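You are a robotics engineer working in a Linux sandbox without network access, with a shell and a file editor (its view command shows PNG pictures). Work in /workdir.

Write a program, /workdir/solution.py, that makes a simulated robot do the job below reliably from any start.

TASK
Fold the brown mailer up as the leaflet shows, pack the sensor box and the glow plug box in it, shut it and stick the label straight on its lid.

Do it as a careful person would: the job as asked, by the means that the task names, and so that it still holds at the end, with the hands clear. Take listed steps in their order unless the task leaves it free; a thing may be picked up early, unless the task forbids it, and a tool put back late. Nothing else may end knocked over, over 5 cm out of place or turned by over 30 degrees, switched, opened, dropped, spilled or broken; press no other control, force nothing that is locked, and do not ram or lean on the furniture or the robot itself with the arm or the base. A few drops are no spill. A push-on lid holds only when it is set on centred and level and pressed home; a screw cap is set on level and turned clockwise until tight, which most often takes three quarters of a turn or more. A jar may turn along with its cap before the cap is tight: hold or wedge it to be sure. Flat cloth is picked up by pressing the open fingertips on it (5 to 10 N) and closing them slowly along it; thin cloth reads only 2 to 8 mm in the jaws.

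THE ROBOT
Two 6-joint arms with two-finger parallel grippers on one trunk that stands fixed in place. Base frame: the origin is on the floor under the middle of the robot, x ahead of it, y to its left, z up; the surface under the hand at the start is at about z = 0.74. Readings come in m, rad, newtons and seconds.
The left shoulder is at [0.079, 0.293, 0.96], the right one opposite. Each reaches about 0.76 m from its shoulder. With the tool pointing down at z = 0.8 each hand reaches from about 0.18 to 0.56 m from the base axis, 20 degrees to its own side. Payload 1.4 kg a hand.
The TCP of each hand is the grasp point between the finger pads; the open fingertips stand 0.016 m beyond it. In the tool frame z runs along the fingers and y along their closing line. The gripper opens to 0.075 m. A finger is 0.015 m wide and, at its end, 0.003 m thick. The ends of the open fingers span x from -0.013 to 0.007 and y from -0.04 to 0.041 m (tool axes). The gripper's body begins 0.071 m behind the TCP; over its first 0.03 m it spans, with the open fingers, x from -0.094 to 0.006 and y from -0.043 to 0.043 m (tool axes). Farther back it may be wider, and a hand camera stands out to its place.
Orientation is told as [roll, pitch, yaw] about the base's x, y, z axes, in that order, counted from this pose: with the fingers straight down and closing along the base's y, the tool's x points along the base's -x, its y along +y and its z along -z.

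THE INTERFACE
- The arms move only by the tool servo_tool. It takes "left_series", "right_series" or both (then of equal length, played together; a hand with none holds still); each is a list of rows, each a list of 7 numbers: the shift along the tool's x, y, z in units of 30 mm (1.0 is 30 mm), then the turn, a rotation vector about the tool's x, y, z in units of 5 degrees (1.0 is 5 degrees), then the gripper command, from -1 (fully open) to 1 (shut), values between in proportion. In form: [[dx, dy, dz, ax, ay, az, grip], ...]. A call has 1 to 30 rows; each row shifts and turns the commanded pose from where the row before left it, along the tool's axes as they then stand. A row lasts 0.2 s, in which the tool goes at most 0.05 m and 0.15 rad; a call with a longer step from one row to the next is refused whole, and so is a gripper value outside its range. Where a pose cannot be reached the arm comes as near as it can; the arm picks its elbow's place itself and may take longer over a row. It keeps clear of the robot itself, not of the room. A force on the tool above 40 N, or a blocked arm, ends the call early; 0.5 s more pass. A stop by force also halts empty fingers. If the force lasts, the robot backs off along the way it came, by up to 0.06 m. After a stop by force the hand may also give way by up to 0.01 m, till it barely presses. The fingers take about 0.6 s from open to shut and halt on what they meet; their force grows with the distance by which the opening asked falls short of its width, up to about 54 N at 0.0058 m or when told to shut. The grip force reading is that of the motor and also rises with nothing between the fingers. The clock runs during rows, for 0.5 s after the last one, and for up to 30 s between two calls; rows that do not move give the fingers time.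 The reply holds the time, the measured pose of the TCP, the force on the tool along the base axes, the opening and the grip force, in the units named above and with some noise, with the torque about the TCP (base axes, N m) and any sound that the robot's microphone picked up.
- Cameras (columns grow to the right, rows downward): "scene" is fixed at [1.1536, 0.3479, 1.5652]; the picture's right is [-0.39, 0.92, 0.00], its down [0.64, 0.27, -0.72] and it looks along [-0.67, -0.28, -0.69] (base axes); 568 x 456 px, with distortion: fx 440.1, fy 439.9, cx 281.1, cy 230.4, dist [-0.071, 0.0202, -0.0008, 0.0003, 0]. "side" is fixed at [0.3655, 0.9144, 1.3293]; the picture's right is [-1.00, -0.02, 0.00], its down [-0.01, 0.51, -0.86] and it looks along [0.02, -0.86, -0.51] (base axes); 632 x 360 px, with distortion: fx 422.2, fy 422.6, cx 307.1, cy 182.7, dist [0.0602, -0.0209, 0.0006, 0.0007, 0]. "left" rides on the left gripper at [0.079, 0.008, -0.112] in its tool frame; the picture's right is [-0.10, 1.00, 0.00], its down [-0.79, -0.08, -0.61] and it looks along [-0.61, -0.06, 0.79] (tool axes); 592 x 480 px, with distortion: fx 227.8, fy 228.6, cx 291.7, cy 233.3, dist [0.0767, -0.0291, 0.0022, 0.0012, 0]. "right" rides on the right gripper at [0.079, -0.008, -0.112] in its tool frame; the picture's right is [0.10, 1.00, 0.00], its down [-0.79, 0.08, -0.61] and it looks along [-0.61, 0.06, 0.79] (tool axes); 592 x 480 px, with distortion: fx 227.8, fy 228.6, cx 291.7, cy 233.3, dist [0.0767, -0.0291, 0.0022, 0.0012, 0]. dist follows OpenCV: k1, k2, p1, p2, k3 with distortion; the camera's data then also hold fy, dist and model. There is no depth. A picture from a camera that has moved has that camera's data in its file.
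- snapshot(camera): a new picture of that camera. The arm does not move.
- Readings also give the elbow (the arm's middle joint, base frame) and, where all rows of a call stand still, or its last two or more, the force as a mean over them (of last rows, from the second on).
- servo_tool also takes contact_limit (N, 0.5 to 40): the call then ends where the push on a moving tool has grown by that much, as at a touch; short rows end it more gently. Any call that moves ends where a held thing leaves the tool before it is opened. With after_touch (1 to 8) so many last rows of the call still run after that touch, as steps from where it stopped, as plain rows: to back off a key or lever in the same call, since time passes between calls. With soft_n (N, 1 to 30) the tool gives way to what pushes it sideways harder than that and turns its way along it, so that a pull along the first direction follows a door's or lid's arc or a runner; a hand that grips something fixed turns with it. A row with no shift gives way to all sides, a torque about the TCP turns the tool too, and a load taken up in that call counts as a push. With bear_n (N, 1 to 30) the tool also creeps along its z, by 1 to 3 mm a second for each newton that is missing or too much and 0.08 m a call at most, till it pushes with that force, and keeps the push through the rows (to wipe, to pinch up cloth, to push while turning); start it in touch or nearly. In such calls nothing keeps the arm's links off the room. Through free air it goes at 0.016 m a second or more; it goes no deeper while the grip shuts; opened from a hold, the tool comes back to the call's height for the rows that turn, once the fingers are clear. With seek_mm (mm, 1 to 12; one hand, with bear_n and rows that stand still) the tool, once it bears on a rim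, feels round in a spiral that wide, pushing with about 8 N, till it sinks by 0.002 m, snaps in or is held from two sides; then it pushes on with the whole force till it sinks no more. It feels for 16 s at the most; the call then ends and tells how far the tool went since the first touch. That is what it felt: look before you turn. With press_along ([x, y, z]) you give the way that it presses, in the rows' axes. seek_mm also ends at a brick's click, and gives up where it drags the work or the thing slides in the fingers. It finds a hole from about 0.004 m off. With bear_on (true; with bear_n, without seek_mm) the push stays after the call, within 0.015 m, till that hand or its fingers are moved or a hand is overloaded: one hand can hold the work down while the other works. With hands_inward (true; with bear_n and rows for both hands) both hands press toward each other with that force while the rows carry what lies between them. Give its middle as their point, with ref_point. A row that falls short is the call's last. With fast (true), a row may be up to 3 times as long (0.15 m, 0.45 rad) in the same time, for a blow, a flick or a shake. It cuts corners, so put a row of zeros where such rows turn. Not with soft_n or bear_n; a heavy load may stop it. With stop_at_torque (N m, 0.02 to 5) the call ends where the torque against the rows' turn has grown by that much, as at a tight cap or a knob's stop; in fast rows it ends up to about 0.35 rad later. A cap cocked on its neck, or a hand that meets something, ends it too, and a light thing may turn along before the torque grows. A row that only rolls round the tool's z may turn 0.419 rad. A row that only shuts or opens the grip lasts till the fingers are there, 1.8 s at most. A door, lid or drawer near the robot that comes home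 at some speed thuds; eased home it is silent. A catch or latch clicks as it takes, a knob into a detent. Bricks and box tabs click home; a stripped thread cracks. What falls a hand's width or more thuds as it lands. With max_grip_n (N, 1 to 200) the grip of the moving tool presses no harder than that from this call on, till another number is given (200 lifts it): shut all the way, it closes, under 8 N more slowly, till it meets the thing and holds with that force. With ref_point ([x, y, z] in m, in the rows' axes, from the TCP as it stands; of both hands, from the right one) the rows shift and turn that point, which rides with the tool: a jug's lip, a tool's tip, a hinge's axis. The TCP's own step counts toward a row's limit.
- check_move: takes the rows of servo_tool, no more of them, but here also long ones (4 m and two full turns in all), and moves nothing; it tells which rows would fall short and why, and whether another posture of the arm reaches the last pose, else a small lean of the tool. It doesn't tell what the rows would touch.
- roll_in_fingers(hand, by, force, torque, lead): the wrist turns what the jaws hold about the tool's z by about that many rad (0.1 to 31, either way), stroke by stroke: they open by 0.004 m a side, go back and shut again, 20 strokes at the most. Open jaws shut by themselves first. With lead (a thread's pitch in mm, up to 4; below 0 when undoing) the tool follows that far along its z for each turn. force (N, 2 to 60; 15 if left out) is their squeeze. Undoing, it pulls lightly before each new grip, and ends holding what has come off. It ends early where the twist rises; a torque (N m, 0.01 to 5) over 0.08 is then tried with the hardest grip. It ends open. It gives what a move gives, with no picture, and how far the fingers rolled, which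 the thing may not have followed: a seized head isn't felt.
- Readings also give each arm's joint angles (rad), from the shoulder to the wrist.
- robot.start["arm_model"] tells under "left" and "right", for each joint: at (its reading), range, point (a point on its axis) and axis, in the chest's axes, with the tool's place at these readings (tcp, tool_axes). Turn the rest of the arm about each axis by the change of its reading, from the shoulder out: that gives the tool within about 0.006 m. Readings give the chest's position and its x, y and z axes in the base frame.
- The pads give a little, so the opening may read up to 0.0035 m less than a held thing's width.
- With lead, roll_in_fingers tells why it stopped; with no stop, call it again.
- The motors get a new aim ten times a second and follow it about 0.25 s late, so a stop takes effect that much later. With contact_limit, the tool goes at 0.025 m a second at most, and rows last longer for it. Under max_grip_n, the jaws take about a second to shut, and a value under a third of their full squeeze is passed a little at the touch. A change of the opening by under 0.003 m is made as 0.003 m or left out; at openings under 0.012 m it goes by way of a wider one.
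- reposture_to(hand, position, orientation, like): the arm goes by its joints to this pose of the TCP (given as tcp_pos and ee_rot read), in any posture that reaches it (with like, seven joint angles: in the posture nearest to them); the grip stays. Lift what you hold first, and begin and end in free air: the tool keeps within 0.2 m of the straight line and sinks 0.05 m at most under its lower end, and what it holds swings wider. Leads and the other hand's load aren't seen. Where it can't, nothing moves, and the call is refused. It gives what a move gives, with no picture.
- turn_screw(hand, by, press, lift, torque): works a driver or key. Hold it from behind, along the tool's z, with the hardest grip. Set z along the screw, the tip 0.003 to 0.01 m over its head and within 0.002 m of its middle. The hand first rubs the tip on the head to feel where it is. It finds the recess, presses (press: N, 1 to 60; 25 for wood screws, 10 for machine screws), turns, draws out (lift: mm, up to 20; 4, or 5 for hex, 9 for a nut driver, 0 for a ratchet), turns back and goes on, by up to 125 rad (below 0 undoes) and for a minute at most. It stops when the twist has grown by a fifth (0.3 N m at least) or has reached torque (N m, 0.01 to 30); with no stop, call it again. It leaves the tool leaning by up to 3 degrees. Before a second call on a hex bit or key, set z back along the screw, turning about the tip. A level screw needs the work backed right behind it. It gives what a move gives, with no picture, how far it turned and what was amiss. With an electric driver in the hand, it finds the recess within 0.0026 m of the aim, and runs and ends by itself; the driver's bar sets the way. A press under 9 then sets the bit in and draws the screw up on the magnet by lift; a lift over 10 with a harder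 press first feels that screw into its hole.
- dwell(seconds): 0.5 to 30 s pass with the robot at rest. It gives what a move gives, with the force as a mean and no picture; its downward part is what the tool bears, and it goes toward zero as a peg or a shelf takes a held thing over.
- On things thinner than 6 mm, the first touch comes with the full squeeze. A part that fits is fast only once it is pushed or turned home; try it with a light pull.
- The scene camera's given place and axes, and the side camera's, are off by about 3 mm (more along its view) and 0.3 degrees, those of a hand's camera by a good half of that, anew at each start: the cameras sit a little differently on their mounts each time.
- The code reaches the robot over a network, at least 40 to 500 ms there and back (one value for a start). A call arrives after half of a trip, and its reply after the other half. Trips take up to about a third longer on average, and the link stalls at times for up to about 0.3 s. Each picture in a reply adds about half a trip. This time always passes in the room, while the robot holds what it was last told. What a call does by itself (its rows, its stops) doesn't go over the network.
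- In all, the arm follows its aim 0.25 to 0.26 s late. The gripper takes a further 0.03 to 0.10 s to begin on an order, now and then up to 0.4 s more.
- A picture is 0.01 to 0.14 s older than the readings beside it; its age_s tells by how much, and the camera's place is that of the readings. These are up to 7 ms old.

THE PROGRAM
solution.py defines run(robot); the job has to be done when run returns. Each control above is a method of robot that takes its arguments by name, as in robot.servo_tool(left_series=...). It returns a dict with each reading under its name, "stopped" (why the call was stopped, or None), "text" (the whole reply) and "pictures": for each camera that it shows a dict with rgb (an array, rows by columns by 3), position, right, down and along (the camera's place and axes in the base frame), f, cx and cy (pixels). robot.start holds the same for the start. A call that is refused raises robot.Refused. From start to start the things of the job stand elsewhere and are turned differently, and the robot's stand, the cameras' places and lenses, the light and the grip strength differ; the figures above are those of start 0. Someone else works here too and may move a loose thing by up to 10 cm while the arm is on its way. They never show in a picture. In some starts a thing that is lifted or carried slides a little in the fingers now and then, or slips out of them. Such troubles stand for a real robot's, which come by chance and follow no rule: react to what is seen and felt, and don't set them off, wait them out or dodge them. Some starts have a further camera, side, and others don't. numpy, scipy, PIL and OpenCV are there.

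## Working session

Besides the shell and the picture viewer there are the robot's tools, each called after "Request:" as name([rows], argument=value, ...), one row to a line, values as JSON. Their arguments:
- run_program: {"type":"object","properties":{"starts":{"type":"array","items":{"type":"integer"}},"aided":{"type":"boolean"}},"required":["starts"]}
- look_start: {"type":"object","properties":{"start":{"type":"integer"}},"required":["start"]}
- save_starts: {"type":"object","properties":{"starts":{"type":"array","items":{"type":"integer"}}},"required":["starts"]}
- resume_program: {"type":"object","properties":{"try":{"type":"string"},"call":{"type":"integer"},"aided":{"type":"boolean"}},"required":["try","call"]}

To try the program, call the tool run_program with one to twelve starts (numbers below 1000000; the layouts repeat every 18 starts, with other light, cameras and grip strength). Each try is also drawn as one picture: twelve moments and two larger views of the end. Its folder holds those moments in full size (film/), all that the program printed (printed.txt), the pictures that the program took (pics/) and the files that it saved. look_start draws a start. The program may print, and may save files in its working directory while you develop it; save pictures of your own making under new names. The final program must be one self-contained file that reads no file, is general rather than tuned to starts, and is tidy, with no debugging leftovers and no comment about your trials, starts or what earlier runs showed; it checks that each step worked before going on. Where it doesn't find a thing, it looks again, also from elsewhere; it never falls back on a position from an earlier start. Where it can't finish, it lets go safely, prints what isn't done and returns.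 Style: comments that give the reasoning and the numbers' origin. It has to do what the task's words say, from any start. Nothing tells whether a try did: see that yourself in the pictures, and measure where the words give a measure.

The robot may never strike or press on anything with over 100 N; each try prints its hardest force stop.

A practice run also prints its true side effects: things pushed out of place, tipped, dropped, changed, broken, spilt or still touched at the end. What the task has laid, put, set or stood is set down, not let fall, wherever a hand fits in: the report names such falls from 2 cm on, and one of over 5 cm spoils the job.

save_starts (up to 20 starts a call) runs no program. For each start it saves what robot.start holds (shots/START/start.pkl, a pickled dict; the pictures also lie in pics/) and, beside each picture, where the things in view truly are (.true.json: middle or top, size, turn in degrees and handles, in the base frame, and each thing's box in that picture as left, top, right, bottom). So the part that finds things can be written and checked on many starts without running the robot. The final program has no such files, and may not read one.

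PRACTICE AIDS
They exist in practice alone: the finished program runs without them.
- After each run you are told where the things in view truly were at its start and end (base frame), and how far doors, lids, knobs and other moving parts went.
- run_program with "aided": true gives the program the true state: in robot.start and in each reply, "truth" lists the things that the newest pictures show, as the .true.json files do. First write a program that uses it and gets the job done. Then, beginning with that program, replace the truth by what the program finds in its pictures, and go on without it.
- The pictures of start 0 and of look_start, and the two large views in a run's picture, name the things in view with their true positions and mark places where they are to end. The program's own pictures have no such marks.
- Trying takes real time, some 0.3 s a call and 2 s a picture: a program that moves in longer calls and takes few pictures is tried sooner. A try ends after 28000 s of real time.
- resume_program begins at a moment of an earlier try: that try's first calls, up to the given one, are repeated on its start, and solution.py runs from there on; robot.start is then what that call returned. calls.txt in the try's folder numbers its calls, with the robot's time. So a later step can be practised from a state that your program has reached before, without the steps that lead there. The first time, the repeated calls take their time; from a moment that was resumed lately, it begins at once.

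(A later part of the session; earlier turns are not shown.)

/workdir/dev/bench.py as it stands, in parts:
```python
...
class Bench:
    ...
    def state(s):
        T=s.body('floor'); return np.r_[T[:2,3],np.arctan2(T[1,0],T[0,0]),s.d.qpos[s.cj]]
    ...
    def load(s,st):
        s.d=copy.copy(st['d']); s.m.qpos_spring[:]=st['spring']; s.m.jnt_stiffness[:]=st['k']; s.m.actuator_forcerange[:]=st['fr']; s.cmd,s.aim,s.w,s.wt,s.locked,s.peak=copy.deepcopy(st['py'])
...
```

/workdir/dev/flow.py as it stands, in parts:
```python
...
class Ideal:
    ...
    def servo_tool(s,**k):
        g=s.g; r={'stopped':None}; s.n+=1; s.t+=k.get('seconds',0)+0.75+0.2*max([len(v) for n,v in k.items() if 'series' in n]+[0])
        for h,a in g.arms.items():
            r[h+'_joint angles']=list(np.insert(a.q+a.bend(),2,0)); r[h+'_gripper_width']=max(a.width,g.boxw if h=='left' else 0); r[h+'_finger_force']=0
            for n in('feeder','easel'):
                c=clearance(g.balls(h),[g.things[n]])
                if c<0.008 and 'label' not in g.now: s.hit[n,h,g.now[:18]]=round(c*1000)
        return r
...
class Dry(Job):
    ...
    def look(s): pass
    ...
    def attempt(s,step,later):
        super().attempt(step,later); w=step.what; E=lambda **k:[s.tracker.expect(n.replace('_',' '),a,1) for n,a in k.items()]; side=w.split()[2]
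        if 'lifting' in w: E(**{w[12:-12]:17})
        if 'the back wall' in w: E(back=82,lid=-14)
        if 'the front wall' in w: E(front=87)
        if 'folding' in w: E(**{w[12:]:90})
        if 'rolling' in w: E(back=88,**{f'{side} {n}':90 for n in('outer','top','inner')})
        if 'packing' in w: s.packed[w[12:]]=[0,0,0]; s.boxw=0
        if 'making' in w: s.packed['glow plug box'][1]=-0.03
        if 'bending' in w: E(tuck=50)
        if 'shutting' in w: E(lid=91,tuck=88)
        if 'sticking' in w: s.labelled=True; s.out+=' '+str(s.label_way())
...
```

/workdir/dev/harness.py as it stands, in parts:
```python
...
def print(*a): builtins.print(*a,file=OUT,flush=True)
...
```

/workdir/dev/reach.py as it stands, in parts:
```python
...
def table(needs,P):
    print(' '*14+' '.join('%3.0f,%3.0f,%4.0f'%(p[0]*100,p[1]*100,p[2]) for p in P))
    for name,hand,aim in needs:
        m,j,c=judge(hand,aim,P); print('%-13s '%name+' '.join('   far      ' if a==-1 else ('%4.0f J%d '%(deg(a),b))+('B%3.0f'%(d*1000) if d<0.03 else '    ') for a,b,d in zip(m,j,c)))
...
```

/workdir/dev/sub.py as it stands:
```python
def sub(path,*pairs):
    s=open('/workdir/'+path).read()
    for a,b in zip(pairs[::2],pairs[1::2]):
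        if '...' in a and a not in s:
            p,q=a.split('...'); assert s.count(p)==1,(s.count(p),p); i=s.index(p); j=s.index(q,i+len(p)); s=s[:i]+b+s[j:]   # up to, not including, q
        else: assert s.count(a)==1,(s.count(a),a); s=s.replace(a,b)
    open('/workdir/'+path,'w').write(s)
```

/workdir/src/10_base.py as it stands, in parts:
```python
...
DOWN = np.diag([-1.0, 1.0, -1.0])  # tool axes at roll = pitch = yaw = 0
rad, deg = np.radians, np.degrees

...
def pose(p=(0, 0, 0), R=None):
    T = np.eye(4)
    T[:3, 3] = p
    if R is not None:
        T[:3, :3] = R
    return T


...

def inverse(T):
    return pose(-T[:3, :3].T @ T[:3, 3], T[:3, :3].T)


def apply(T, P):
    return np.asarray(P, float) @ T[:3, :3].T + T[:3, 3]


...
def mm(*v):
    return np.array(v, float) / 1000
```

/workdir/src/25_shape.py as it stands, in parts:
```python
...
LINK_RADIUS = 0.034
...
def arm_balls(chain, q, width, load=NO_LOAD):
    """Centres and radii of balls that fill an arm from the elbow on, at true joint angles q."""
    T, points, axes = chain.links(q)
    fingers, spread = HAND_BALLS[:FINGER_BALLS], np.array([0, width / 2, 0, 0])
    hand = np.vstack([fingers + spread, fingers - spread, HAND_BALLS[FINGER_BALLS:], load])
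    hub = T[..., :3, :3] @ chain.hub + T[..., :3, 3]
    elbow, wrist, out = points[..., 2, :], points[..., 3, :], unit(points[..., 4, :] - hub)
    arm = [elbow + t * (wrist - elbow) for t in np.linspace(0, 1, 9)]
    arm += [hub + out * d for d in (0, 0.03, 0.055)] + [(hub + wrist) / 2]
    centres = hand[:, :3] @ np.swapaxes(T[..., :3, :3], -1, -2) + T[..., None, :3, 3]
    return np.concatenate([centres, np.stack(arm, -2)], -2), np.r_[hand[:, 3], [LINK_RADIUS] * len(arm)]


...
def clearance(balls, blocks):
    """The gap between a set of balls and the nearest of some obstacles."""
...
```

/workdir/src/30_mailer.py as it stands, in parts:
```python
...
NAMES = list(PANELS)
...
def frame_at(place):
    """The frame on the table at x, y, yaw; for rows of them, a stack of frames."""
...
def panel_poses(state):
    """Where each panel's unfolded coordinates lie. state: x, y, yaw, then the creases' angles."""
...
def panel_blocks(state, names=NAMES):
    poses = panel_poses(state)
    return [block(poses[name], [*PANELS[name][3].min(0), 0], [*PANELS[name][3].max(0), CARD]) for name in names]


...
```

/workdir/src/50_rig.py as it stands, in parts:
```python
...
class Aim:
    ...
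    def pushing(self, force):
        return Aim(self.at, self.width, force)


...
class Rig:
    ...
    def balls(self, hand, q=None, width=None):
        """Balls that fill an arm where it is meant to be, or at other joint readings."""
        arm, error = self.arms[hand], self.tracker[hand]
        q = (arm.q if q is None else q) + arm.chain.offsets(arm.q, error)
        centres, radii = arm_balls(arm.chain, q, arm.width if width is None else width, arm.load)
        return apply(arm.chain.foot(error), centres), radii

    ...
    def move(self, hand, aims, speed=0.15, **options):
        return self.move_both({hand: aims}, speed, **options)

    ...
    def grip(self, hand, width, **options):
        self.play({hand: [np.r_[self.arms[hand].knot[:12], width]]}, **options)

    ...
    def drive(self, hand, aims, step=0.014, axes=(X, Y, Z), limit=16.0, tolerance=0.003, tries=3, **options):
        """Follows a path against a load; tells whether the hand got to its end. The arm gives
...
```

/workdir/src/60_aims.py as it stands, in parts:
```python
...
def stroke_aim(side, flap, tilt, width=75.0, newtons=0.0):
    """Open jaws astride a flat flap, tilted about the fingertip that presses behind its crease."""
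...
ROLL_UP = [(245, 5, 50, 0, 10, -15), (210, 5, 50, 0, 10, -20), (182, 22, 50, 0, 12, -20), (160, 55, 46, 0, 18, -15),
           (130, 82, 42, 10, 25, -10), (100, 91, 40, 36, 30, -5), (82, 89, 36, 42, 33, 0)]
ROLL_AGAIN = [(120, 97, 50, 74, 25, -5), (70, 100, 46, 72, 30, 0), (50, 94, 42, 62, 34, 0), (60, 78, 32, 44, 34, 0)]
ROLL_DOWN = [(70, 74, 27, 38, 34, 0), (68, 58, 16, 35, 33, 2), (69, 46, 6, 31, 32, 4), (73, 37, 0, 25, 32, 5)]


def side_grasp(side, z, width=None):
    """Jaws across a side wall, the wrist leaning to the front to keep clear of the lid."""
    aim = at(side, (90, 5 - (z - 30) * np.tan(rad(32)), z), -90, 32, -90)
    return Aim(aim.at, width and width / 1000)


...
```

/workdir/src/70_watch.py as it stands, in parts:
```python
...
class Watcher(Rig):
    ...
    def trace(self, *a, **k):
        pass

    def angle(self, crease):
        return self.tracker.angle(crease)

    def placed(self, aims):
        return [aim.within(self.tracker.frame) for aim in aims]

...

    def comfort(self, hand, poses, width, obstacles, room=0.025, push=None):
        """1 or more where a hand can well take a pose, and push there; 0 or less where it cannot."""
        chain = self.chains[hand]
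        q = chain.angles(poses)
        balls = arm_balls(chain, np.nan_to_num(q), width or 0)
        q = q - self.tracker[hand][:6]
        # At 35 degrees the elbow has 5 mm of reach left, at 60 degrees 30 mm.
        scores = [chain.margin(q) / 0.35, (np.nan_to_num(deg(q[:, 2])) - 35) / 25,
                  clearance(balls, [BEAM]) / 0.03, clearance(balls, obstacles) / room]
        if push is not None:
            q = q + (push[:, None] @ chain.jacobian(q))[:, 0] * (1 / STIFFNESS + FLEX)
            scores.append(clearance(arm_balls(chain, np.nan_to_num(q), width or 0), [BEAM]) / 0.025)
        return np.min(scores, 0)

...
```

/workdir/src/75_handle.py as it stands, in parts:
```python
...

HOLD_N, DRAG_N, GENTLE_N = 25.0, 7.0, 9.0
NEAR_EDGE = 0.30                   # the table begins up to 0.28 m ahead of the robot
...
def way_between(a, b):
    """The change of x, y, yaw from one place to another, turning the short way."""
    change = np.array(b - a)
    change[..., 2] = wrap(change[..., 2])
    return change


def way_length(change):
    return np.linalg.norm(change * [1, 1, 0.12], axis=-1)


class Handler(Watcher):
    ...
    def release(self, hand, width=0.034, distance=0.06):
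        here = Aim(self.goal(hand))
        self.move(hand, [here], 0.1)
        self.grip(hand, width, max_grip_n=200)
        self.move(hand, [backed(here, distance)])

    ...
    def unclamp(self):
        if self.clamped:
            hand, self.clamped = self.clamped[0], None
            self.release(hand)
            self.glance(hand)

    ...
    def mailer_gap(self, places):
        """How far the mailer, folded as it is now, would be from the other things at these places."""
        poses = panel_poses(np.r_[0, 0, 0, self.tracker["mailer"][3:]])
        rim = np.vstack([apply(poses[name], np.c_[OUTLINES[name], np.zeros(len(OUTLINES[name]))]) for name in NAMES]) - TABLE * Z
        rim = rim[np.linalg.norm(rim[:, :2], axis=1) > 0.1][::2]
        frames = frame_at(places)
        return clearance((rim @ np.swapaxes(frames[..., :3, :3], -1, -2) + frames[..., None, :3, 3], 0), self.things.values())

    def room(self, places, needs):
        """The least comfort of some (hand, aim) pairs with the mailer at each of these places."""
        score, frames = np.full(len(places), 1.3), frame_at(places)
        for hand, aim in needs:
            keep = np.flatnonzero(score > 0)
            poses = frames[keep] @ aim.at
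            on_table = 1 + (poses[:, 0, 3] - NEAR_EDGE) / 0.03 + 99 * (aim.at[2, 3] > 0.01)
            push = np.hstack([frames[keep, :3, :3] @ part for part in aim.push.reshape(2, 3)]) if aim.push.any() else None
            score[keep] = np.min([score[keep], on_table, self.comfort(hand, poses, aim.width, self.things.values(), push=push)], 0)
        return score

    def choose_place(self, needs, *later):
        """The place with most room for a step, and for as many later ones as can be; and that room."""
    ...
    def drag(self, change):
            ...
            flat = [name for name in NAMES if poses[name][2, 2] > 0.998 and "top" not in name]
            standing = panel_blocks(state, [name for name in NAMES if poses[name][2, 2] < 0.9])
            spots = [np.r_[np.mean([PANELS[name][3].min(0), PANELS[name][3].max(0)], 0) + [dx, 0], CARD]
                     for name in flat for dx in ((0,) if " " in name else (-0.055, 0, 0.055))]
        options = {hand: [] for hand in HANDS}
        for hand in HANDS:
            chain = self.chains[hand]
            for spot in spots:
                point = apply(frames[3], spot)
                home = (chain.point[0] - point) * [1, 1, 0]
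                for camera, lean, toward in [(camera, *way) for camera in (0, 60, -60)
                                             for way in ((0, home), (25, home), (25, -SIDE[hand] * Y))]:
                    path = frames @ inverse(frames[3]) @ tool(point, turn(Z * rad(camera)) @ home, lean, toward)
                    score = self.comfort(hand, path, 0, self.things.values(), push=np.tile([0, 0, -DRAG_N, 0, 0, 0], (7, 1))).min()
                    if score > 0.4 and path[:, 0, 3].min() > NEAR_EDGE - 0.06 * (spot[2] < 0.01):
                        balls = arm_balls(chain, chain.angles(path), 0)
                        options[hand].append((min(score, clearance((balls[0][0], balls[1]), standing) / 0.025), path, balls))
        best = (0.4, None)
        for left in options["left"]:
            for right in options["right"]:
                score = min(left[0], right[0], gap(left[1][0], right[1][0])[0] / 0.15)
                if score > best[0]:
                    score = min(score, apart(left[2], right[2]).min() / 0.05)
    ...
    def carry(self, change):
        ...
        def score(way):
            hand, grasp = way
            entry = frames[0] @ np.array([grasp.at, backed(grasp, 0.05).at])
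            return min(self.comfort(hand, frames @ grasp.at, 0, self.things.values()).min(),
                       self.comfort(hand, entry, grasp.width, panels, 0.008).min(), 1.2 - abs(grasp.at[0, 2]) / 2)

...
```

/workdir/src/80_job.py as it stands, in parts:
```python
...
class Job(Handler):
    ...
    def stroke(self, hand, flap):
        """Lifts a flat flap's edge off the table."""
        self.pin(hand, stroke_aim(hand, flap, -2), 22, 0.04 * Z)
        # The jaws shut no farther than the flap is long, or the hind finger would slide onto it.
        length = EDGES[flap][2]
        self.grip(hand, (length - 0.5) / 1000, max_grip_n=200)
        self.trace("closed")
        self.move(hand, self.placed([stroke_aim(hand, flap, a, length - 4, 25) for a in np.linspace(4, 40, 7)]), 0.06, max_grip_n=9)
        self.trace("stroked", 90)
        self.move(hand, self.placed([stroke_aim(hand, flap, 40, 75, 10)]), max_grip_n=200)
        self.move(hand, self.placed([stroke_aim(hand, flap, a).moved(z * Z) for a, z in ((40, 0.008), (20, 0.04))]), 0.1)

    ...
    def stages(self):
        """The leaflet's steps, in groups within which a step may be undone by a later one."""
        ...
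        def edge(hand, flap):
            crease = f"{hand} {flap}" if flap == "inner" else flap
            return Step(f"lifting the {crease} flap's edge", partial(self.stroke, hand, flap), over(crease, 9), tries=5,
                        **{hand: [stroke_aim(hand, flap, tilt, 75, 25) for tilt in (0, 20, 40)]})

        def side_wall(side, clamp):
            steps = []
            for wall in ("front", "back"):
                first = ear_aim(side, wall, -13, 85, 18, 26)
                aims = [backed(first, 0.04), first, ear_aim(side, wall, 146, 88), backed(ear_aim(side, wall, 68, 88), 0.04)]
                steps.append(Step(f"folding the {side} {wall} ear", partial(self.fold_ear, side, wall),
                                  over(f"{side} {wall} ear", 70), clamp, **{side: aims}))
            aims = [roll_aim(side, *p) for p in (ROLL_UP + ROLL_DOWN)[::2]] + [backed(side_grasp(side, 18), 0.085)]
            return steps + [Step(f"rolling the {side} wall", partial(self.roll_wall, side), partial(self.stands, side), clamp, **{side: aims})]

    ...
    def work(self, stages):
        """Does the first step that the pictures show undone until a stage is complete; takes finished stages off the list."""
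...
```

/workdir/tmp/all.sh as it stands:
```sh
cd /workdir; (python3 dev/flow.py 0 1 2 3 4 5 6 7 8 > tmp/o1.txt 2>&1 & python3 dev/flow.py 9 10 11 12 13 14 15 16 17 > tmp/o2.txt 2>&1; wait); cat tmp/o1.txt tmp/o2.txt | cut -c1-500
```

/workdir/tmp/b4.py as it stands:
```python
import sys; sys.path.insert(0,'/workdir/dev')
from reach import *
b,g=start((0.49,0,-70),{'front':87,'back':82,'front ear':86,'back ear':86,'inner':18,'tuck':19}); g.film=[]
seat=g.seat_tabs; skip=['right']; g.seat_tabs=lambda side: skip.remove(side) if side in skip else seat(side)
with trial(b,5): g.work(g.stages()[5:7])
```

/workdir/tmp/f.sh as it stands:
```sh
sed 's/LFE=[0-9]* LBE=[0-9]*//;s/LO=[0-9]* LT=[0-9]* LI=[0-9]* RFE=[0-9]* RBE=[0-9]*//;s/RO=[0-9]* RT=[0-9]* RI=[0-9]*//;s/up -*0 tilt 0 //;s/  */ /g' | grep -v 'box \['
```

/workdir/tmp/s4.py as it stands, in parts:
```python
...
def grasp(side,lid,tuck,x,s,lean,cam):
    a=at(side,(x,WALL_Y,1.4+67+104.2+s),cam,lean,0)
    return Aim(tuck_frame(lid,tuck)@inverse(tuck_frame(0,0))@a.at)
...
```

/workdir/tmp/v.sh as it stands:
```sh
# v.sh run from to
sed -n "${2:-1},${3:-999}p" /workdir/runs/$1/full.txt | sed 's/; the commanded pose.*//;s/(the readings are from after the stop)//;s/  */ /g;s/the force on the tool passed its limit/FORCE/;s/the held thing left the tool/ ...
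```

```bash
cd /workdir && cat > tmp/e.py <<'E'
import sys; sys.path.insert(0,'/workdir/dev')
from sub import sub
sub('src/10_base.py','''def apply(T, P):
    return np.asarray(P, float) @ T[:3, :3].T + T[:3, 3]''','''def apply(T, P):
    """Points moved by a pose, or rows of points by a stack of poses."""
    return np.asarray(P, float) @ np.swapaxes(T[..., :3, :3], -1, -2) + (T[:3, 3] if T.ndim == 2 else T[:, None, :3, 3])''',
'''def inverse(T):
    return pose(-T[:3, :3].T @ T[:3, 3], T[:3, :3].T)


''','','rad, deg = np.radians, np.degrees','rad, deg, inverse = np.radians, np.degrees, np.linalg.inv')
sub('src/25_shape.py','centres = hand[:, :3] @ np.swapaxes(T[..., :3, :3], -1, -2) + T[..., None, :3, 3]\n    return np.concatenate([centres,','return np.concatenate([apply(T, hand[:, :3]),')
sub('src/70_watch.py','room=0.025, push=None):\n        """1 or more where a hand can well take a pose, and push there; 0 or less where it cannot."""',
'''room=0.025, push=None, frames=None):
        """1 or more where a hand can well take a pose, and push there; 0 or less where it cannot.

        With the mailer's frame for each pose, the forearm also has to clear the lid."""''',
'''        if push is not None:
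''','''        if frames is not None and self.angle("back") > 45:
            lid = panel_blocks(self.tracker["mailer"], ("lid", "tuck", "left wing", "right wing"))
            lid = [(back @ self.tracker.frame @ inverse(frames), low, high) for back, low, high in lid]
            scores.append(clearance((balls[0][:, balls[1] == LINK_RADIUS], LINK_RADIUS), lid) / 0.016)
        if push is not None:
''')
sub('src/75_handle.py','self.things.values(), push=push)]','self.things.values(), push=push, frames=frames[keep])]',
'''        frames = frame_at(places)
        return clearance((rim @ np.swapaxes(frames[..., :3, :3], -1, -2) + frames[..., None, :3, 3], 0), self.things.values())''','''        return clearance((apply(frame_at(places), rim), 0), self.things.values())''',
'self.comfort(hand, frames @ grasp.at, 0, self.things.values()).min()','self.comfort(hand, frames @ grasp.at, 0, self.things.values(), frames=frames).min()',
'25.0, 7.0, 9.0','25.0, 11.0, 9.0',
'        for _ in range(9):...            self.unclamp()','''        for tries in range(10):
            (place, best), now = self.choose_place(needs, *later), self.tracker["mailer"][:3]
            if self.room(now[None], needs)[0] > (0.6 - 0.05 * tries) * min(1, best) and way_length(way_between(now, place)) < 0.03:
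                return
''',
'        frames = frame_at(state[:3] + np.linspace(0, 1, 7)[:, None] * change)...        options = {hand','''        # Fingertips creep over the card by about a fifth of their way, and lose the first few mm.
        frames = frame_at(state[:3] + np.linspace(0, 1.17 + 0.006 / way_length(change), 7)[:, None] * change)
        poses = panel_poses(state)
        if self.angle("lid") > 80:
            spots, flat, standing = [mm(x, y, 69) for x in (-62, 62) for y in (-25, 0, 25)], ["lid"], []
        else:
            flat = [name for name in NAMES if poses[name][2, 2] > 0.998]
            standing = panel_blocks(state, [name for name in NAMES if poses[name][2, 2] < 0.9])
            spots = [mm(x, y, 2.8) for x in (-55, 0, 55) for y in (-85, 0, 88, 173, 245)] + [mm(x, 0, 2.8) for x in (-195, -125, 125, 195)]
        ground = [(back, low - 0.02 * Z, high + 0.02 * Z) for back, low, high in panel_blocks(state, flat)]
''',
'''                point = apply(frames[3], spot)
''','''                point = apply(frames[3], spot)
                # A finger that creeps off the card's edge would jam on the table.
                creep = 0.3 * (apply(frames[-1], spot) - apply(frames[0], spot)) @ frames[3, :3, :3]
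                around = apply(frames[0], spot + creep + 0.012 * np.array([X, -X, Y, -Y]))
                if clearance((around[:, None], 0), ground).max() > 0.002 or clearance((apply(frames[0], [spot]), 0), ground) > 0:
                    continue
''','''np.tile([0, 0, -DRAG_N, 0, 0, 0], (7, 1))).min()''','''np.tile([0, 0, -DRAG_N, 0, 0, 0], (7, 1)), frames=frames).min()''')
sub('src/60_aims.py','def side_grasp(side, z, width=None):','def side_grasp(side, z, width=None, lean=32):','(90, 5 - (z - 30) * np.tan(rad(32)), z), -90, 32, -90)','(90, 5 - (z - 30) * np.tan(rad(32)) + 0.3 * (lean - 32), z), -90, lean, -90)')
sub('src/80_job.py','stroke_aim(hand, flap, -2), 22','stroke_aim(hand, flap, -2), 18','length - 4, 25)','length - 4, 19)','tilt, 75, 25)','tilt, 75, 20)',
'        self.drive(side, self.placed(way[:-4]), tries=0)...    # ---------','''        self.drive(side, self.placed(way), tries=0)
        self.trace("rolled", 0)
        if self.seat_tabs(side):
            self.latched.add(side)
        self.move(side, self.placed([side_grasp(side, 26, 32)]))
        self.release(side, 0.032, 0.075)

    def seat_tabs(self, side):
        """Pinches the wall, which slides its tabs along the floor to their slots, and works downward
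        until both click. Rocking lets the outer pad slip, so that the inner one can draw them in."""
        for width in (0.0085, 0.0095, 0.009, 0.008, 0.01):
            self.move(side, self.placed([side_grasp(side, 36, 22)]), 0.06)
            self.grip(side, width)
            self.trace(f"pinched {self.reading[side + '_finger_force']}", 0)
            for z, lean in ((34, 44), (32, 22), (28, 40)):
                if self.clicks < 2:
                    self.move(side, self.placed([side_grasp(side, z, lean=lean).pushing(-16 * Z)]), 0.06)
                    self.trace(f"rocked {self.reading[side + '_finger_force']}", 0)
            if self.clicks >= 2:
                return True
        return False

''','partial(self.stands, side)','lambda: side in self.latched')
sub('dev/flow.py',"E(back=82,lid=-14)","E(back=82,lid=-1)","if 'rolling' in w: ","if 'rolling' in w: s.latched.add(side); ","r={'stopped':None}","r={'stopped':None,'heard':'click'*int(abs(g.arms['left'].push[2]+16)*abs(g.arms['right'].push[2]+16)<1e-6)}")
E
python3 tmp/e.py; python3 tmp/b4.py | sed 's/[LR][FB]E=[0-9]* //g;s/up -*0 tilt 0 //;s/tuck=[0-9]* //' | cut -c1-170 | tail -8; (sh tmp/all.sh > tmp/all.txt 2>&1 &); cat > dev/x12.py <<'E'
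def experiment(g):
    g.look(); stages=g.stages()[5:7]
    g.work(stages)
E
python3 dev/build.py dev/x12.py 052_start13 390
```

```text
resume 052_start13 call 390Traceback (most recent call last):
  File "/workdir/tmp/b4.py", line 3, in <module>
    b,g=start((0.49,0,-70),{'front':87,'back':82,'front ear':86,'back ear':86,'inner':18,'tuck':19}); g.film=[]
        ~~~~~^^^^^^^^^^^^^^^^^^^^^^^^^^^^^^^^^^^^^^^^^^^^^^^^^^^^^^^^^^^^^^^^^^^^^^^^^^^^^^^^^^^^^^^
  File "/workdir/dev/bench.py", line 179, in start
    b=Bench(*a,**k); g=BJob(b); g.look(); return b,g
  File "/workdir/dev/bench.py", line 73, in __init__
    s.latch(); s.wait(0.3); s.start=s.read(); s.start.update({'arm_model':MODEL,'chest position':CHEST,'pictures':{}})
    ~~~~~~~^^
  File "/workdir/dev/bench.py", line 78, in latch
    e=apply(inverse(s.body('floor'))@s.body(side+'_inner'),mm(SIDE[side]*END_X,0,1.4))
            ~~~~~~~^^^^^^^^^^^^^^^^^
    ainv = _umath_linalg.inv(a, signature=signature)
    raise LinAlgError("Singular matrix")
numpy.linalg.LinAlgError: Singular matrix
```

```bash
cd /workdir && sed -i 's/s.latch(); s.wait(0.3)/mujoco.mj_forward(m,d); s.latch(); s.wait(0.3)/' dev/bench.py && python3 tmp/b4.py | sed 's/[LR][FB]E=[0-9]* //g;s/up -*0 tilt 0 //;s/tuck=[0-9]* //' | cut -c1-170 | tail -8
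```

```text
pinched 3.6437616526225227 t=50 (488,-1,-70) front=90 back=82 LO=90 LT=90 LI=90 RI=18 | front/Ra:36 front/Rb:36 L_outer/La:4 L_inner/Lb:3 
== rolling the right wall t=54 (488,-1,-70) front=90 back=82 LO=90 LT=90 LI=90 RI=18 | front/Ra:36 front/Rb:36 
to [487.5   0. ] -85 room 1.30 t=57 (488,-1,-70) front=88 back=83 LO=90 LT=90 LI=90 RI=18 |  
rolled    t=112 (487,-2,-85) front=87 back=84 LO=89 LT=91 LI=90 RO=90 RT=82 RI=72 | L_outer/La:53 L_inner/Lb:55 R_outer/Rb:2 R_inner/Ra:3 
== rolling the right wall t=116 (487,-2,-85) front=87 back=83 LO=89 LT=91 LI=90 RO=58 RT=53 RI=47 | L_outer/La:53 L_inner/Lb:55 R_inner/Ra:0 
rolled    t=135 (487,-2,-86) front=87 back=83 LO=89 LT=91 LI=90 RO=89 RT=82 RI=72 | L_outer/La:53 L_inner/Lb:55 R_outer/Rb:2 R_inner/Ra:3 
pinched 3.4208338811921237 t=136 (487,-2,-86) front=87 back=83 LO=90 LT=90 LI=90 RO=90 RT=90 RI=90 | L_outer/La:53 L_inner/Lb:55 R_outer/Rb:3 R_inner/Ra:4 
30s calls 124
```

Request:
resume_program(try="052_start13", call=390, aided=true)

```text
start 13: the program ran to its end; ended at 749 s after 210 calls; force stops 1, the hardest at 40 N; side effects: po mailer left side is still touched; po mailer left inner is still touched; picture: runs/053_start13/film.png
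truly, at the start (base frame, m): brown mailer middle [0.412, -0.023, 0.741], turned -115.0 degrees; sensor box middle [0.599, 0.341, 0.75], turned 41.0 degrees; brown mailer inside top [0.415, -0.025, 0.743], turned -115.0 degrees; glow plug box middle [0.389, 0.29, 0.749], turned -3.0 degrees; label middle [0.505, -0.372, 0.815], turned -68.0 degrees; brown mailer right front ear middle [0.285, -0.089, 0.741], turned to -0.0 degrees (shut 90.0, open 0.0); brown mailer right outer wall middle [0.357, -0.138, 0.741], turned to -0.0 degrees (shut 90.0, open 0.0); brown mailer right wall top middle [0.341, -0.171, 0.741], turned to 0.0 degrees (shut 90.0, open 0.0); brown mailer right inner wall middle [0.326, -0.204, 0.741], turned to 0.0 degrees (shut 90.0, open 0.0); brown mailer front wall middle [0.333, 0.014, 0.741], turned to 0.0 degrees (shut 90.0, open 0.0); brown mailer right back ear middle [0.441, -0.163, 0.741], turned to 0.0 degrees (shut 90.0, open 0.0); brown mailer back wall middle [0.491, -0.061, 0.741], turned to -0.0 degrees (shut 90.0, open 0.0); brown mailer right lid wing middle [0.522, -0.194, 0.741], turned to 0.0 degrees (shut 90.0, open 0.0); brown mailer left front ear middle [0.383, 0.116, 0.741], turned to -0.0 degrees (shut 90.0, open 0.0); brown mailer left outer wall middle [0.466, 0.091, 0.741], turned to -0.0 degrees (shut 90.0, open 0.0); brown mailer lid middle [0.568, -0.098, 0.741], turned to -0.0 degrees (shut 90.0, open 0.0)
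truly, at the end (base frame, m): brown mailer middle [0.462, 0.057, 0.742], turned -105.0 degrees; sensor box middle [0.394, 0.493, 0.75], turned 60.0 degrees; glow plug box middle [0.317, 0.513, 0.749], turned 90.0 degrees; label middle [0.505, -0.372, 0.815], turned -68.0 degrees; brown mailer left inner wall middle [0.484, 0.141, 0.777], turned to 99.2 degrees (shut 90.0, open 0.0); brown mailer left outer wall middle [0.486, 0.148, 0.775], turned to 89.7 degrees (shut 90.0, open 0.0); brown mailer left wall top middle [0.485, 0.144, 0.809], turned to 81.2 degrees (shut 90.0, open 0.0); brown mailer left front ear middle [0.456, 0.152, 0.774], turned to 89.5 degrees (shut 90.0, open 0.0); brown mailer right wall top middle [0.438, -0.03, 0.809], turned to 80.7 degrees (shut 90.0, open 0.0); brown mailer right front ear middle [0.409, -0.022, 0.774], turned to 89.5 degrees (shut 90.0, open 0.0); brown mailer right inner wall middle [0.439, -0.026, 0.777], turned to 98.6 degrees (shut 90.0, open 0.0); brown mailer right outer wall middle [0.437, -0.033, 0.775], turned to 89.7 degrees (shut 90.0, open 0.0); brown mailer left lid wing middle [0.545, 0.145, 0.861], turned to 0.1 degrees (shut 90.0, open 0.0); brown mailer front wall middle [0.41, 0.072, 0.775], turned to 90.1 degrees (shut 90.0, open 0.0); brown mailer right lid wing middle [0.489, -0.061, 0.861], turned to -1.2 degrees (shut 90.0, open 0.0); brown mailer back wall middle [0.514, 0.043, 0.775], turned to 89.1 degrees (shut 90.0, open 0.0)
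truly, parts that move: brown mailer right front ear turns from 90 (shut) to 0 (open) degrees: -0 at the start, -27.9 to 145.6 on the way, 89.5 at the end; brown mailer right outer wall turns from 90 (shut) to 0 (open) degrees: -0 at the start, -0.2 to 90.4 on the way, 89.7 at the end; brown mailer right wall top turns from 90 (shut) to 0 (open) degrees: 0 at the start, -0.3 to 98.3 on the way, 80.7 at the end; brown mailer right inner wall turns from 90 (shut) to 0 (open) degrees: 0 at the start, 0 to 108.9 on the way, 98.6 at the end; brown mailer front wall turns from 90 (shut) to 0 (open) degrees: 0 at the start, 0 to 147 on the way, 90.1 at the end; brown mailer right back ear turns from 90 (shut) to 0 (open) degrees: 0 at the start, -9.8 to 140.3 on the way, 89.5 at the end; brown mailer back wall turns from 90 (shut) to 0 (open) degrees: -0 at the start, -0 to 144.4 on the way, 89.1 at the end; brown mailer right lid wing turns from 90 (shut) to 0 (open) degrees: 0 at the start, -5.7 to 0.1 on the way, -1.2 at the end
```

```bash
cd /workdir; sh tmp/v.sh 053_start13; cut -c1-230 tmp/all.txt | sed 's/ r1.30//g'
```

```text
[394 t=520] look 0.71 (496,18,-72) front=90 back=76 tuck=19 LFE=87 LBE=85 LI=18 RFE=-13 RBE=-10 RW=-1 RI=16 
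 == rolling the left wall
[407 t=536] righted l off[0.6 -1. 2.1] F[-1.1 -0.4 2.7] w2.2/2.5 | front=93 back=93 lid=-6 LBE=90 TILT 3 z 0.744
[436 t=568] rolled l off[-0.1 -3.1 -1.8] F[-1.8 -1.7 -1. ] w24.8/2.5 | front=90 back=85 lid=-1 LFE=89 LO=89 LT=94 LI=66
[439 t=570] pinched 47.1 w18.6/2.5 | LFE=90 LO=90 LT=86 LI=78
[441 t=573] rocked 24.0 l off[-0.3 -3.3 1.9] F[ 0. 0. -16.] w9.0/2.5 | (497,18,-71) front=89 LBE=90 LT=77 LI=103
 [442] !! heard: click, click
[443 t=574] rocked 25.0 l off[-1.5 0.4 0.8] F[ 0. 0. -16.] w9.0/2.5 | back=86 LT=80 LI=101
[451 t=580] look 0.63 back=88 LO=90 LT=82 LI=98 
 == folding the right front ear
[482 t=613] ear r off[-0.5 2.4 1. ] F[-0.9 -0.5 -0.2] w8.7/0.0 | (499,15,-71) LI=99 RFE=146
[488 t=624] look 0.59 RFE=86 
 == folding the right back ear
 to [462.5 60. ] -105 room 1.30
[513 t=653] look 0.87 (460,60,-105) front=90 tuck=15 LI=98 
[543 t=687] ear r off[-0.1 -1.3 -0.6] F[0.7 -0.5 1.2] w8.7/0.0 | (460,58,-105) LI=99 RFE=101 RBE=140
[549 t=699] look 0.56 RFE=86 RBE=83 
 == rolling the right wall
[577 t=728] rolled r off[-3.8 1.6 6.1] F[0.1 0.2 -2.7] w8.7/24.5 | RFE=90 RBE=89 RO=89 RT=98 RI=53
[580 t=731] pinched 50.8 w8.7/16.7 | RT=92 RI=71
[582 t=733] rocked 39.1 r off[-4.8 -1. 9. ] F[ 0. 0. -16.] w8.7/14.6 | RT=82 RI=85
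[584 t=735] rocked 33.9 r off[-3.2 6.5 9.3] F[ 0. 0. -16.] w8.7/13.0 | RO=90 RT=74 RI=97
[586 t=737] rocked 15.1 r off[-2.7 -0.7 12.2] F[ 0. 0. -16.] w8.7/9.9 | RT=69 RI=109
[589 t=740] pinched 9.6 w8.7/10.5 | 
 [590] !! stopped in row 6 (right hand): LEFT
[592 t=744] rocked 4.0 w8.7/9.6 | (462,57,-105) RO=90 RT=81 RI=100 TILT 1 z 0.742
[600 t=748] look 0.65 back=89 RI=99 
== ckpt end call 600 t=748
0 486 calls 852s cpu 32  taken -1 30 |lffe 387 0 -30 |lffe 387 0 -30 |llife 475 -20 -75 |frbe 450 0 -105 |pgpb 387 40 -50 |bt 400 120 -85 r0.98 |frw 350 0 -90 r0.89 (0, 1)
1 481 calls 844s cpu 23  taken -1 10 |ltfe 387 20 -30 |llife 487 60 -70 |frbe 425 120 -100 r1.20 |pgpb 425 100 -40 |bt 400 120 -85 r0.98 |frw 350 -40 -95 r0.83 (-15, 1)
2 485 calls 842s cpu 33  taken 1 10 |lffe 387 0 -30 |llife 475 -20 -75 |frbe 462 60 -105 |pgpb 400 60 -45 |bt 400 120 -85 r0.98 |frw 350 40 -85 r0.89 |slo 350 40 -60 (30, -1)
packing the sensor box: the left hand finds no free way
3 354 calls 605s cpu 28  |lffe 412 60 -25 |rfw 387 100 -35 r0.84 |llife 475 100 -70 |frbe 425 140 -100 r1.16 |rrw 412 200 -105 r0.77 |pgpb 437 160 -30 |pgpb 437 160 -30 taken 1 30 FAIL packing the sensor bo
4 511 calls 900s cpu 35  |lffe 375 40 -10 |rbw 375 40 -10 r1.25 |lrife 500 20 -70 |flbe 475 20 -70 |frbe 425 140 -100 r1.16 |pgpb 425 100 -40 |bt 400 120 -85 r0.98 |frw 350 60 -85 r0.76 |slo 362 60 -60 r1.3
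5 477 calls 848s cpu 31  |lffe 387 0 -30 |llife 475 -20 -75 |frbe 462 80 -105 r1.29 |pgpb 400 60 -45 |bt 400 120 -85 r0.98 |frw 350 40 -85 r0.88 |slo 350 40 -75 (-30, 1)
6 542 calls 951s cpu 57  draw draw |lffe 387 40 -30 |lffe 387 40 -30 |rbw 387 20 -30 |rfw 387 80 -35 r1.05 |llife 500 20 -70 |frfe 500 120 -110 |rrw 450 140 -110 r1.26 |pgpb 425 100 -40 |pgpb 42
7 525 calls 938s cpu 40  |lffe 412 60 0 r1.22 |lffe 412 60 0 r1.22 |lffe 412 60 0 r1.22 |rbw 375 60 -35 r0.77 |lrife 350 140 -45 |llife 475 100 -70 r1.14 |frfe 500 200 -110 |rrw 437 160 -110 r0.84 |pgpb 425 100 -40 r1.
8 500 calls 877s cpu 38  |lffe 375 -20 -25 r1.08 |lffe 375 -20 -25 r1.08 |llife 475 -20 -75 |llife 475 -20 -75 |frbe 462 60 -105 |pgpb 400 60 -45 |bt 400 120 -85 r0.98 |frw 350 0 -90 r0.89 |slo 387 20 -55 r
9 492 calls 859s cpu 35  |lffe 387 20 -25 |lffe 387 20 -25 |lffe 387 20 -25 |lrife 487 60 -70 |frfe 500 100 -110 |pgpb 425 100 -40 |pgpb 425 100 -40 taken -1 10 |bt 400 120 -85 r0.98 |frw 
10 494 calls 881s cpu 37  |lffe 387 0 -30 |lffe 387 0 -30 |llife 475 -20 -75 |frbe 450 0 -105 |pgpb 387 40 -50 |bt 400 120 -85 r0.98 |frw 350 40 -85 r0.89 |slo 362 40 -50 (0, -1)
11 488 calls 870s cpu 36  |lffe 425 40 -25 GAP-1 |lffe 425 40 -25 GAP-4 |lffe 425 40 -25 GAP-4 |lrife 500 20 -70 |frbe 425 160 -100 r1.12 |pgpb 425 100 -40 |bt 400 120 -85 r0.98 |frw 350 60 -85 r0.75 
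12 491 calls 854s cpu 31  taken -1 30 |lffe 437 60 -20 |lffe 437 60 -20 |lrife 475 80 -70 |frbe 425 120 -100 r1.19 |pgpb 425 100 -40 |bt 400 120 -85 r0.98 |frw 350 0 -90 r0.89 |slo 387 20 -55 (0, -1)
13 490 calls 867s cpu 36  taken -1 30 |lffe 387 0 -30 |lffe 387 0 -30 |llife 500 20 -70 |frbe 462 60 -105 |pgpb 400 60 -45 |bt 400 120 -85 r0.98 |frw 350 40 -85 r0.89 |slo 362 40 -50 (0, -1)
14 525 calls 923s cpu 46  |lffe 400 40 -5 r1.22 |lffe 400 40 -5 r1.22 |rbw 400 40 -5 r1.08 |rfw 387 100 -35 r0.88 no no |rfw 387 100 -35 r0.88 no |rfw 387 100 -35 r0.88 |llife 487 60 -70 r1.29 |frfe 500 160 -110 |rrw 412 200
15 501 calls 880s cpu 41  taken 1 20 |lffe 387 20 -35 r1.18 |lffe 387 20 -35 r1.18 |llife 487 60 -70 |frbe 425 160 -100 r1.12 |pgpb 425 100 -40 |bt 400 120 -85 r0.98 |frw 375 80 -75 r1.02 |flw 350 80 -90 r1.05 |slo 362
16 487 calls 847s cpu 28  taken -1 20 |ltfe 387 0 -30 |llife 475 -20 -75 |frbe 462 80 -105 r1.29 |pgpb 400 60 -45 |bt 400 120 -85 r0.98 |frw 350 0 -90 r0.89 |slo 350 0 -80 (-30, 1)
17 485 calls 847s cpu 29  |lffe 387 0 -30 |llife 475 -20 -75 |frbe 462 80 -105 r1.29 |pgpb 400 60 -45 |bt 400 120 -85 r0.98 |frw 350 40 -85 r0.89 |slo 350 40 -60 (30, -1)
```

```bash
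cd /workdir && python3 - <<'E'
import pickle
D=pickle.load(open('/workdir/runs/053_start13/log.pkl','rb'))
K=None
for e in D['log']:
    if e['n']==430: K=set(e['r'])
    if e['n']==442 or 586<=e['n']<=600: print(e['n'],e['name'],{k[:60]:str(v)[:50] for k,v in e['r'].items() if k not in K})
E
```

```text
442 servo_tool {'heard': 'click, click'}
586 snapshot {'taken': ''}
587 servo_tool {"right joints allow a turn about the tool's z of": '[1.047, -1.396]'}
588 servo_tool {'left_mean force': '[-0.66, 0.1, 24.8]', 'right_mean force': '[-0.53, -0.02, 0.07]', "right joints allow a turn about the tool's z of": '[1.047, -1.396]'}
589 snapshot {'taken': ''}
590 servo_tool {"right joints allow a turn about the tool's z of": '[1.047, -3.142]', 'heard': 'click, click', 'stopped in row 6 (right hand)': 'the held thing left the tool; the commanded pose i'}
591 servo_tool {}
592 snapshot {'taken': ''}
593 servo_tool {"right joints allow a turn about the tool's z of": '[1.047, -2.967]'}
594 servo_tool {"right joints allow a turn about the tool's z of": '[1.047, -2.967]'}
595 servo_tool {'left_mean force': '[5.53, -2.36, 20.24]', 'right_mean force': '[-2.31, -1.64, 0.7]', "right joints allow a turn about the tool's z of": '[1.047, -2.967]'}
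596 servo_tool {"right joints allow a turn about the tool's z of": '[1.047, -3.142]'}
597 snapshot {'taken': ''}
598 snapshot {'taken': ''}
599 snapshot {'taken': ''}
600 snapshot {'taken': ''}
```

```bash
cd /workdir && cat > tmp/e.py <<'E'
import sys; sys.path.insert(0,'/workdir/dev')
from sub import sub
sub('src/70_watch.py','scores.append(clearance((balls[0][:, balls[1] == LINK_RADIUS], LINK_RADIUS), lid) / 0.016)','scores.append(0.5 + clearance((balls[0][:, balls[1] == LINK_RADIUS], LINK_RADIUS), lid) / 0.016)')
sub('src/60_aims.py','(82, 89, 36, 42, 33, 0)]','(78, 91, 36, 46, 33, 0)]','ROLL_DOWN = [(70, 74, 27, 38, 34, 0), (68, 58, 16, 35, 33, 2), (69, 46, 6, 31, 32, 4), (73, 37, 0, 25, 32, 5)]',
 'ROLL_DOWN = [(62, 76, 27, 44, 34, 0), (60, 58, 16, 42, 33, 2), (64, 45, 6, 36, 32, 4), (73, 38, 0, 25, 32, 5)]',', (60, 78, 32, 44, 34, 0)]',']')
E
python3 tmp/e.py; sh tmp/all.sh | sed 's/ r1.30//g;s/|l[a-z]*e [-0-9]* [-0-9]* [-0-9]* //g;s/taken -*1 [0-9]* //' | cut -c1-330
```

```text
0 485 calls 844s cpu 32  |frbe 450 0 -105 |pgpb 375 20 -55 |bt 400 120 -85 r0.98 |frw 362 60 -85 r1.12 (0, 1)
1 480 calls 833s cpu 26  |frbe 425 120 -100 r1.20 |pgpb 412 100 -45 |bt 400 120 -85 r0.98 |frw 350 0 -95 r1.08 (-15, 1)
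2 477 calls 822s cpu 31  |frbe 462 60 -105 |pgpb 412 60 -50 |bt 400 120 -85 r0.98 |sl 375 80 -100 |slo 375 60 -60 (30, -1)
packing the sensor box: the left hand finds no free way
3 354 calls 603s cpu 29  |rfw 400 100 -40 |frbe 425 140 -100 r1.16 |rrw 412 200 -105 r0.77 |pgpb 437 160 -35 |pgpb 437 160 -35 FAIL packing the sensor box: Blocked('the left hand finds no free way') attempt:291 pack:120 bear:344 reach:55 travel:256
4 510 calls 886s cpu 36  |rbw 375 40 -10 r1.25 |flbe 475 20 -70 |frbe 425 140 -100 r1.16 |pgpb 412 100 -45 |bt 400 120 -85 r0.98 |frw 362 60 -85 r1.12 |slo 362 60 -60 (30, -1)
5 476 calls 836s cpu 33  |frbe 462 80 -105 r1.29 |pgpb 412 60 -50 |bt 400 120 -85 r0.98 |frw 362 60 -85 r1.12 |slo 362 60 -60 (-30, 1)
6 522 calls 919s cpu 44  draw draw |rbw 387 20 -30 |rfw 400 80 -35 |frfe 500 120 -110 |rrw 450 140 -110 r1.26 |pgpb 412 100 -45 |pgpb 412 100 -45 |bt 375 140 -80 r0.87 |sl 350 80 -90 |slo 375 60 -50 (0, -1)
7 506 calls 898s cpu 39  r1.22 r1.22 r1.22 |rbw 375 60 -35 r0.77 r1.14 |frfe 500 200 -110 |rrw 437 160 -110 r0.84 |pgpb 412 100 -45 |bt 350 180 -95 r0.87 |flw 350 80 -90 r1.05 (0, 1)
8 492 calls 857s cpu 37  r1.08 r1.08 |frbe 462 60 -105 |pgpb 412 60 -50 |bt 400 120 -85 r0.98 |sl 375 80 -100 |slo 375 60 -50 (0, -1)
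9 491 calls 853s cpu 36  |frfe 500 100 -110 |pgpb 437 120 -40 |pgpb 437 120 -40 |bt 400 120 -85 r0.98 |frw 350 40 -90 r1.10 (0, 1)
10 493 calls 870s cpu 37  |frbe 450 0 -105 |pgpb 375 20 -55 |bt 400 120 -85 r0.98 |frw 362 60 -85 r1.12 |slo 375 60 -50 (0, -1)
11 487 calls 860s cpu 35  GAP-1 GAP-4 GAP-4 |frbe 425 160 -100 r1.12 |pgpb 412 100 -45 |bt 400 120 -85 r0.98 |frw 362 60 -85 r1.03 |slo 362 40 -75 (-30, 1)
12 483 calls 838s cpu 31  |frbe 425 120 -100 r1.19 |pgpb 412 100 -45 |bt 400 120 -85 r0.98 |sl 375 80 -100 |slo 375 60 -50 (0, -1)
13 491 calls 856s cpu 36  |frbe 462 60 -105 |pgpb 412 60 -50 |bt 400 120 -85 r0.98 |frw 362 60 -85 r1.12 |slo 375 60 -50 (0, -1)
14 524 calls 929s cpu 42 {('feeder', 'right', 'folding the right '): 6} r1.22 r1.22 |rbw 400 40 -5 r1.08 |rfw 400 120 -40 r0.94 no no |rfw 400 120 -40 r0.94 no |rfw 400 120 -40 r0.94 r1.29 |frfe 500 160 -110 |rrw 412 200 -105 r0.62 |pgpb 437 160 -35 |pgpb 437 160 -35 |bt 350 200 -85 r1.19 |frw 350 0 -95 r0.92 (0, 1)
15 482 calls 839s cpu 32  r1.18 r1.18 |frbe 425 160 -100 r1.12 |pgpb 412 100 -45 |bt 400 120 -85 r0.98 |sl 375 80 -100 |slo 375 60 -60 (30, -1)
16 479 calls 826s cpu 27  |frbe 462 80 -105 r1.29 |pgpb 412 60 -50 |bt 400 120 -85 r0.98 |sl 375 80 -100 |slo 375 60 -70 (-30, 1)
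17 485 calls 845s cpu 29  |frbe 462 80 -105 r1.29 |pgpb 412 60 -50 |bt 400 120 -85 r0.98 |frw 362 60 -85 r1.12 |slo 362 60 -60 (30, -1)
```

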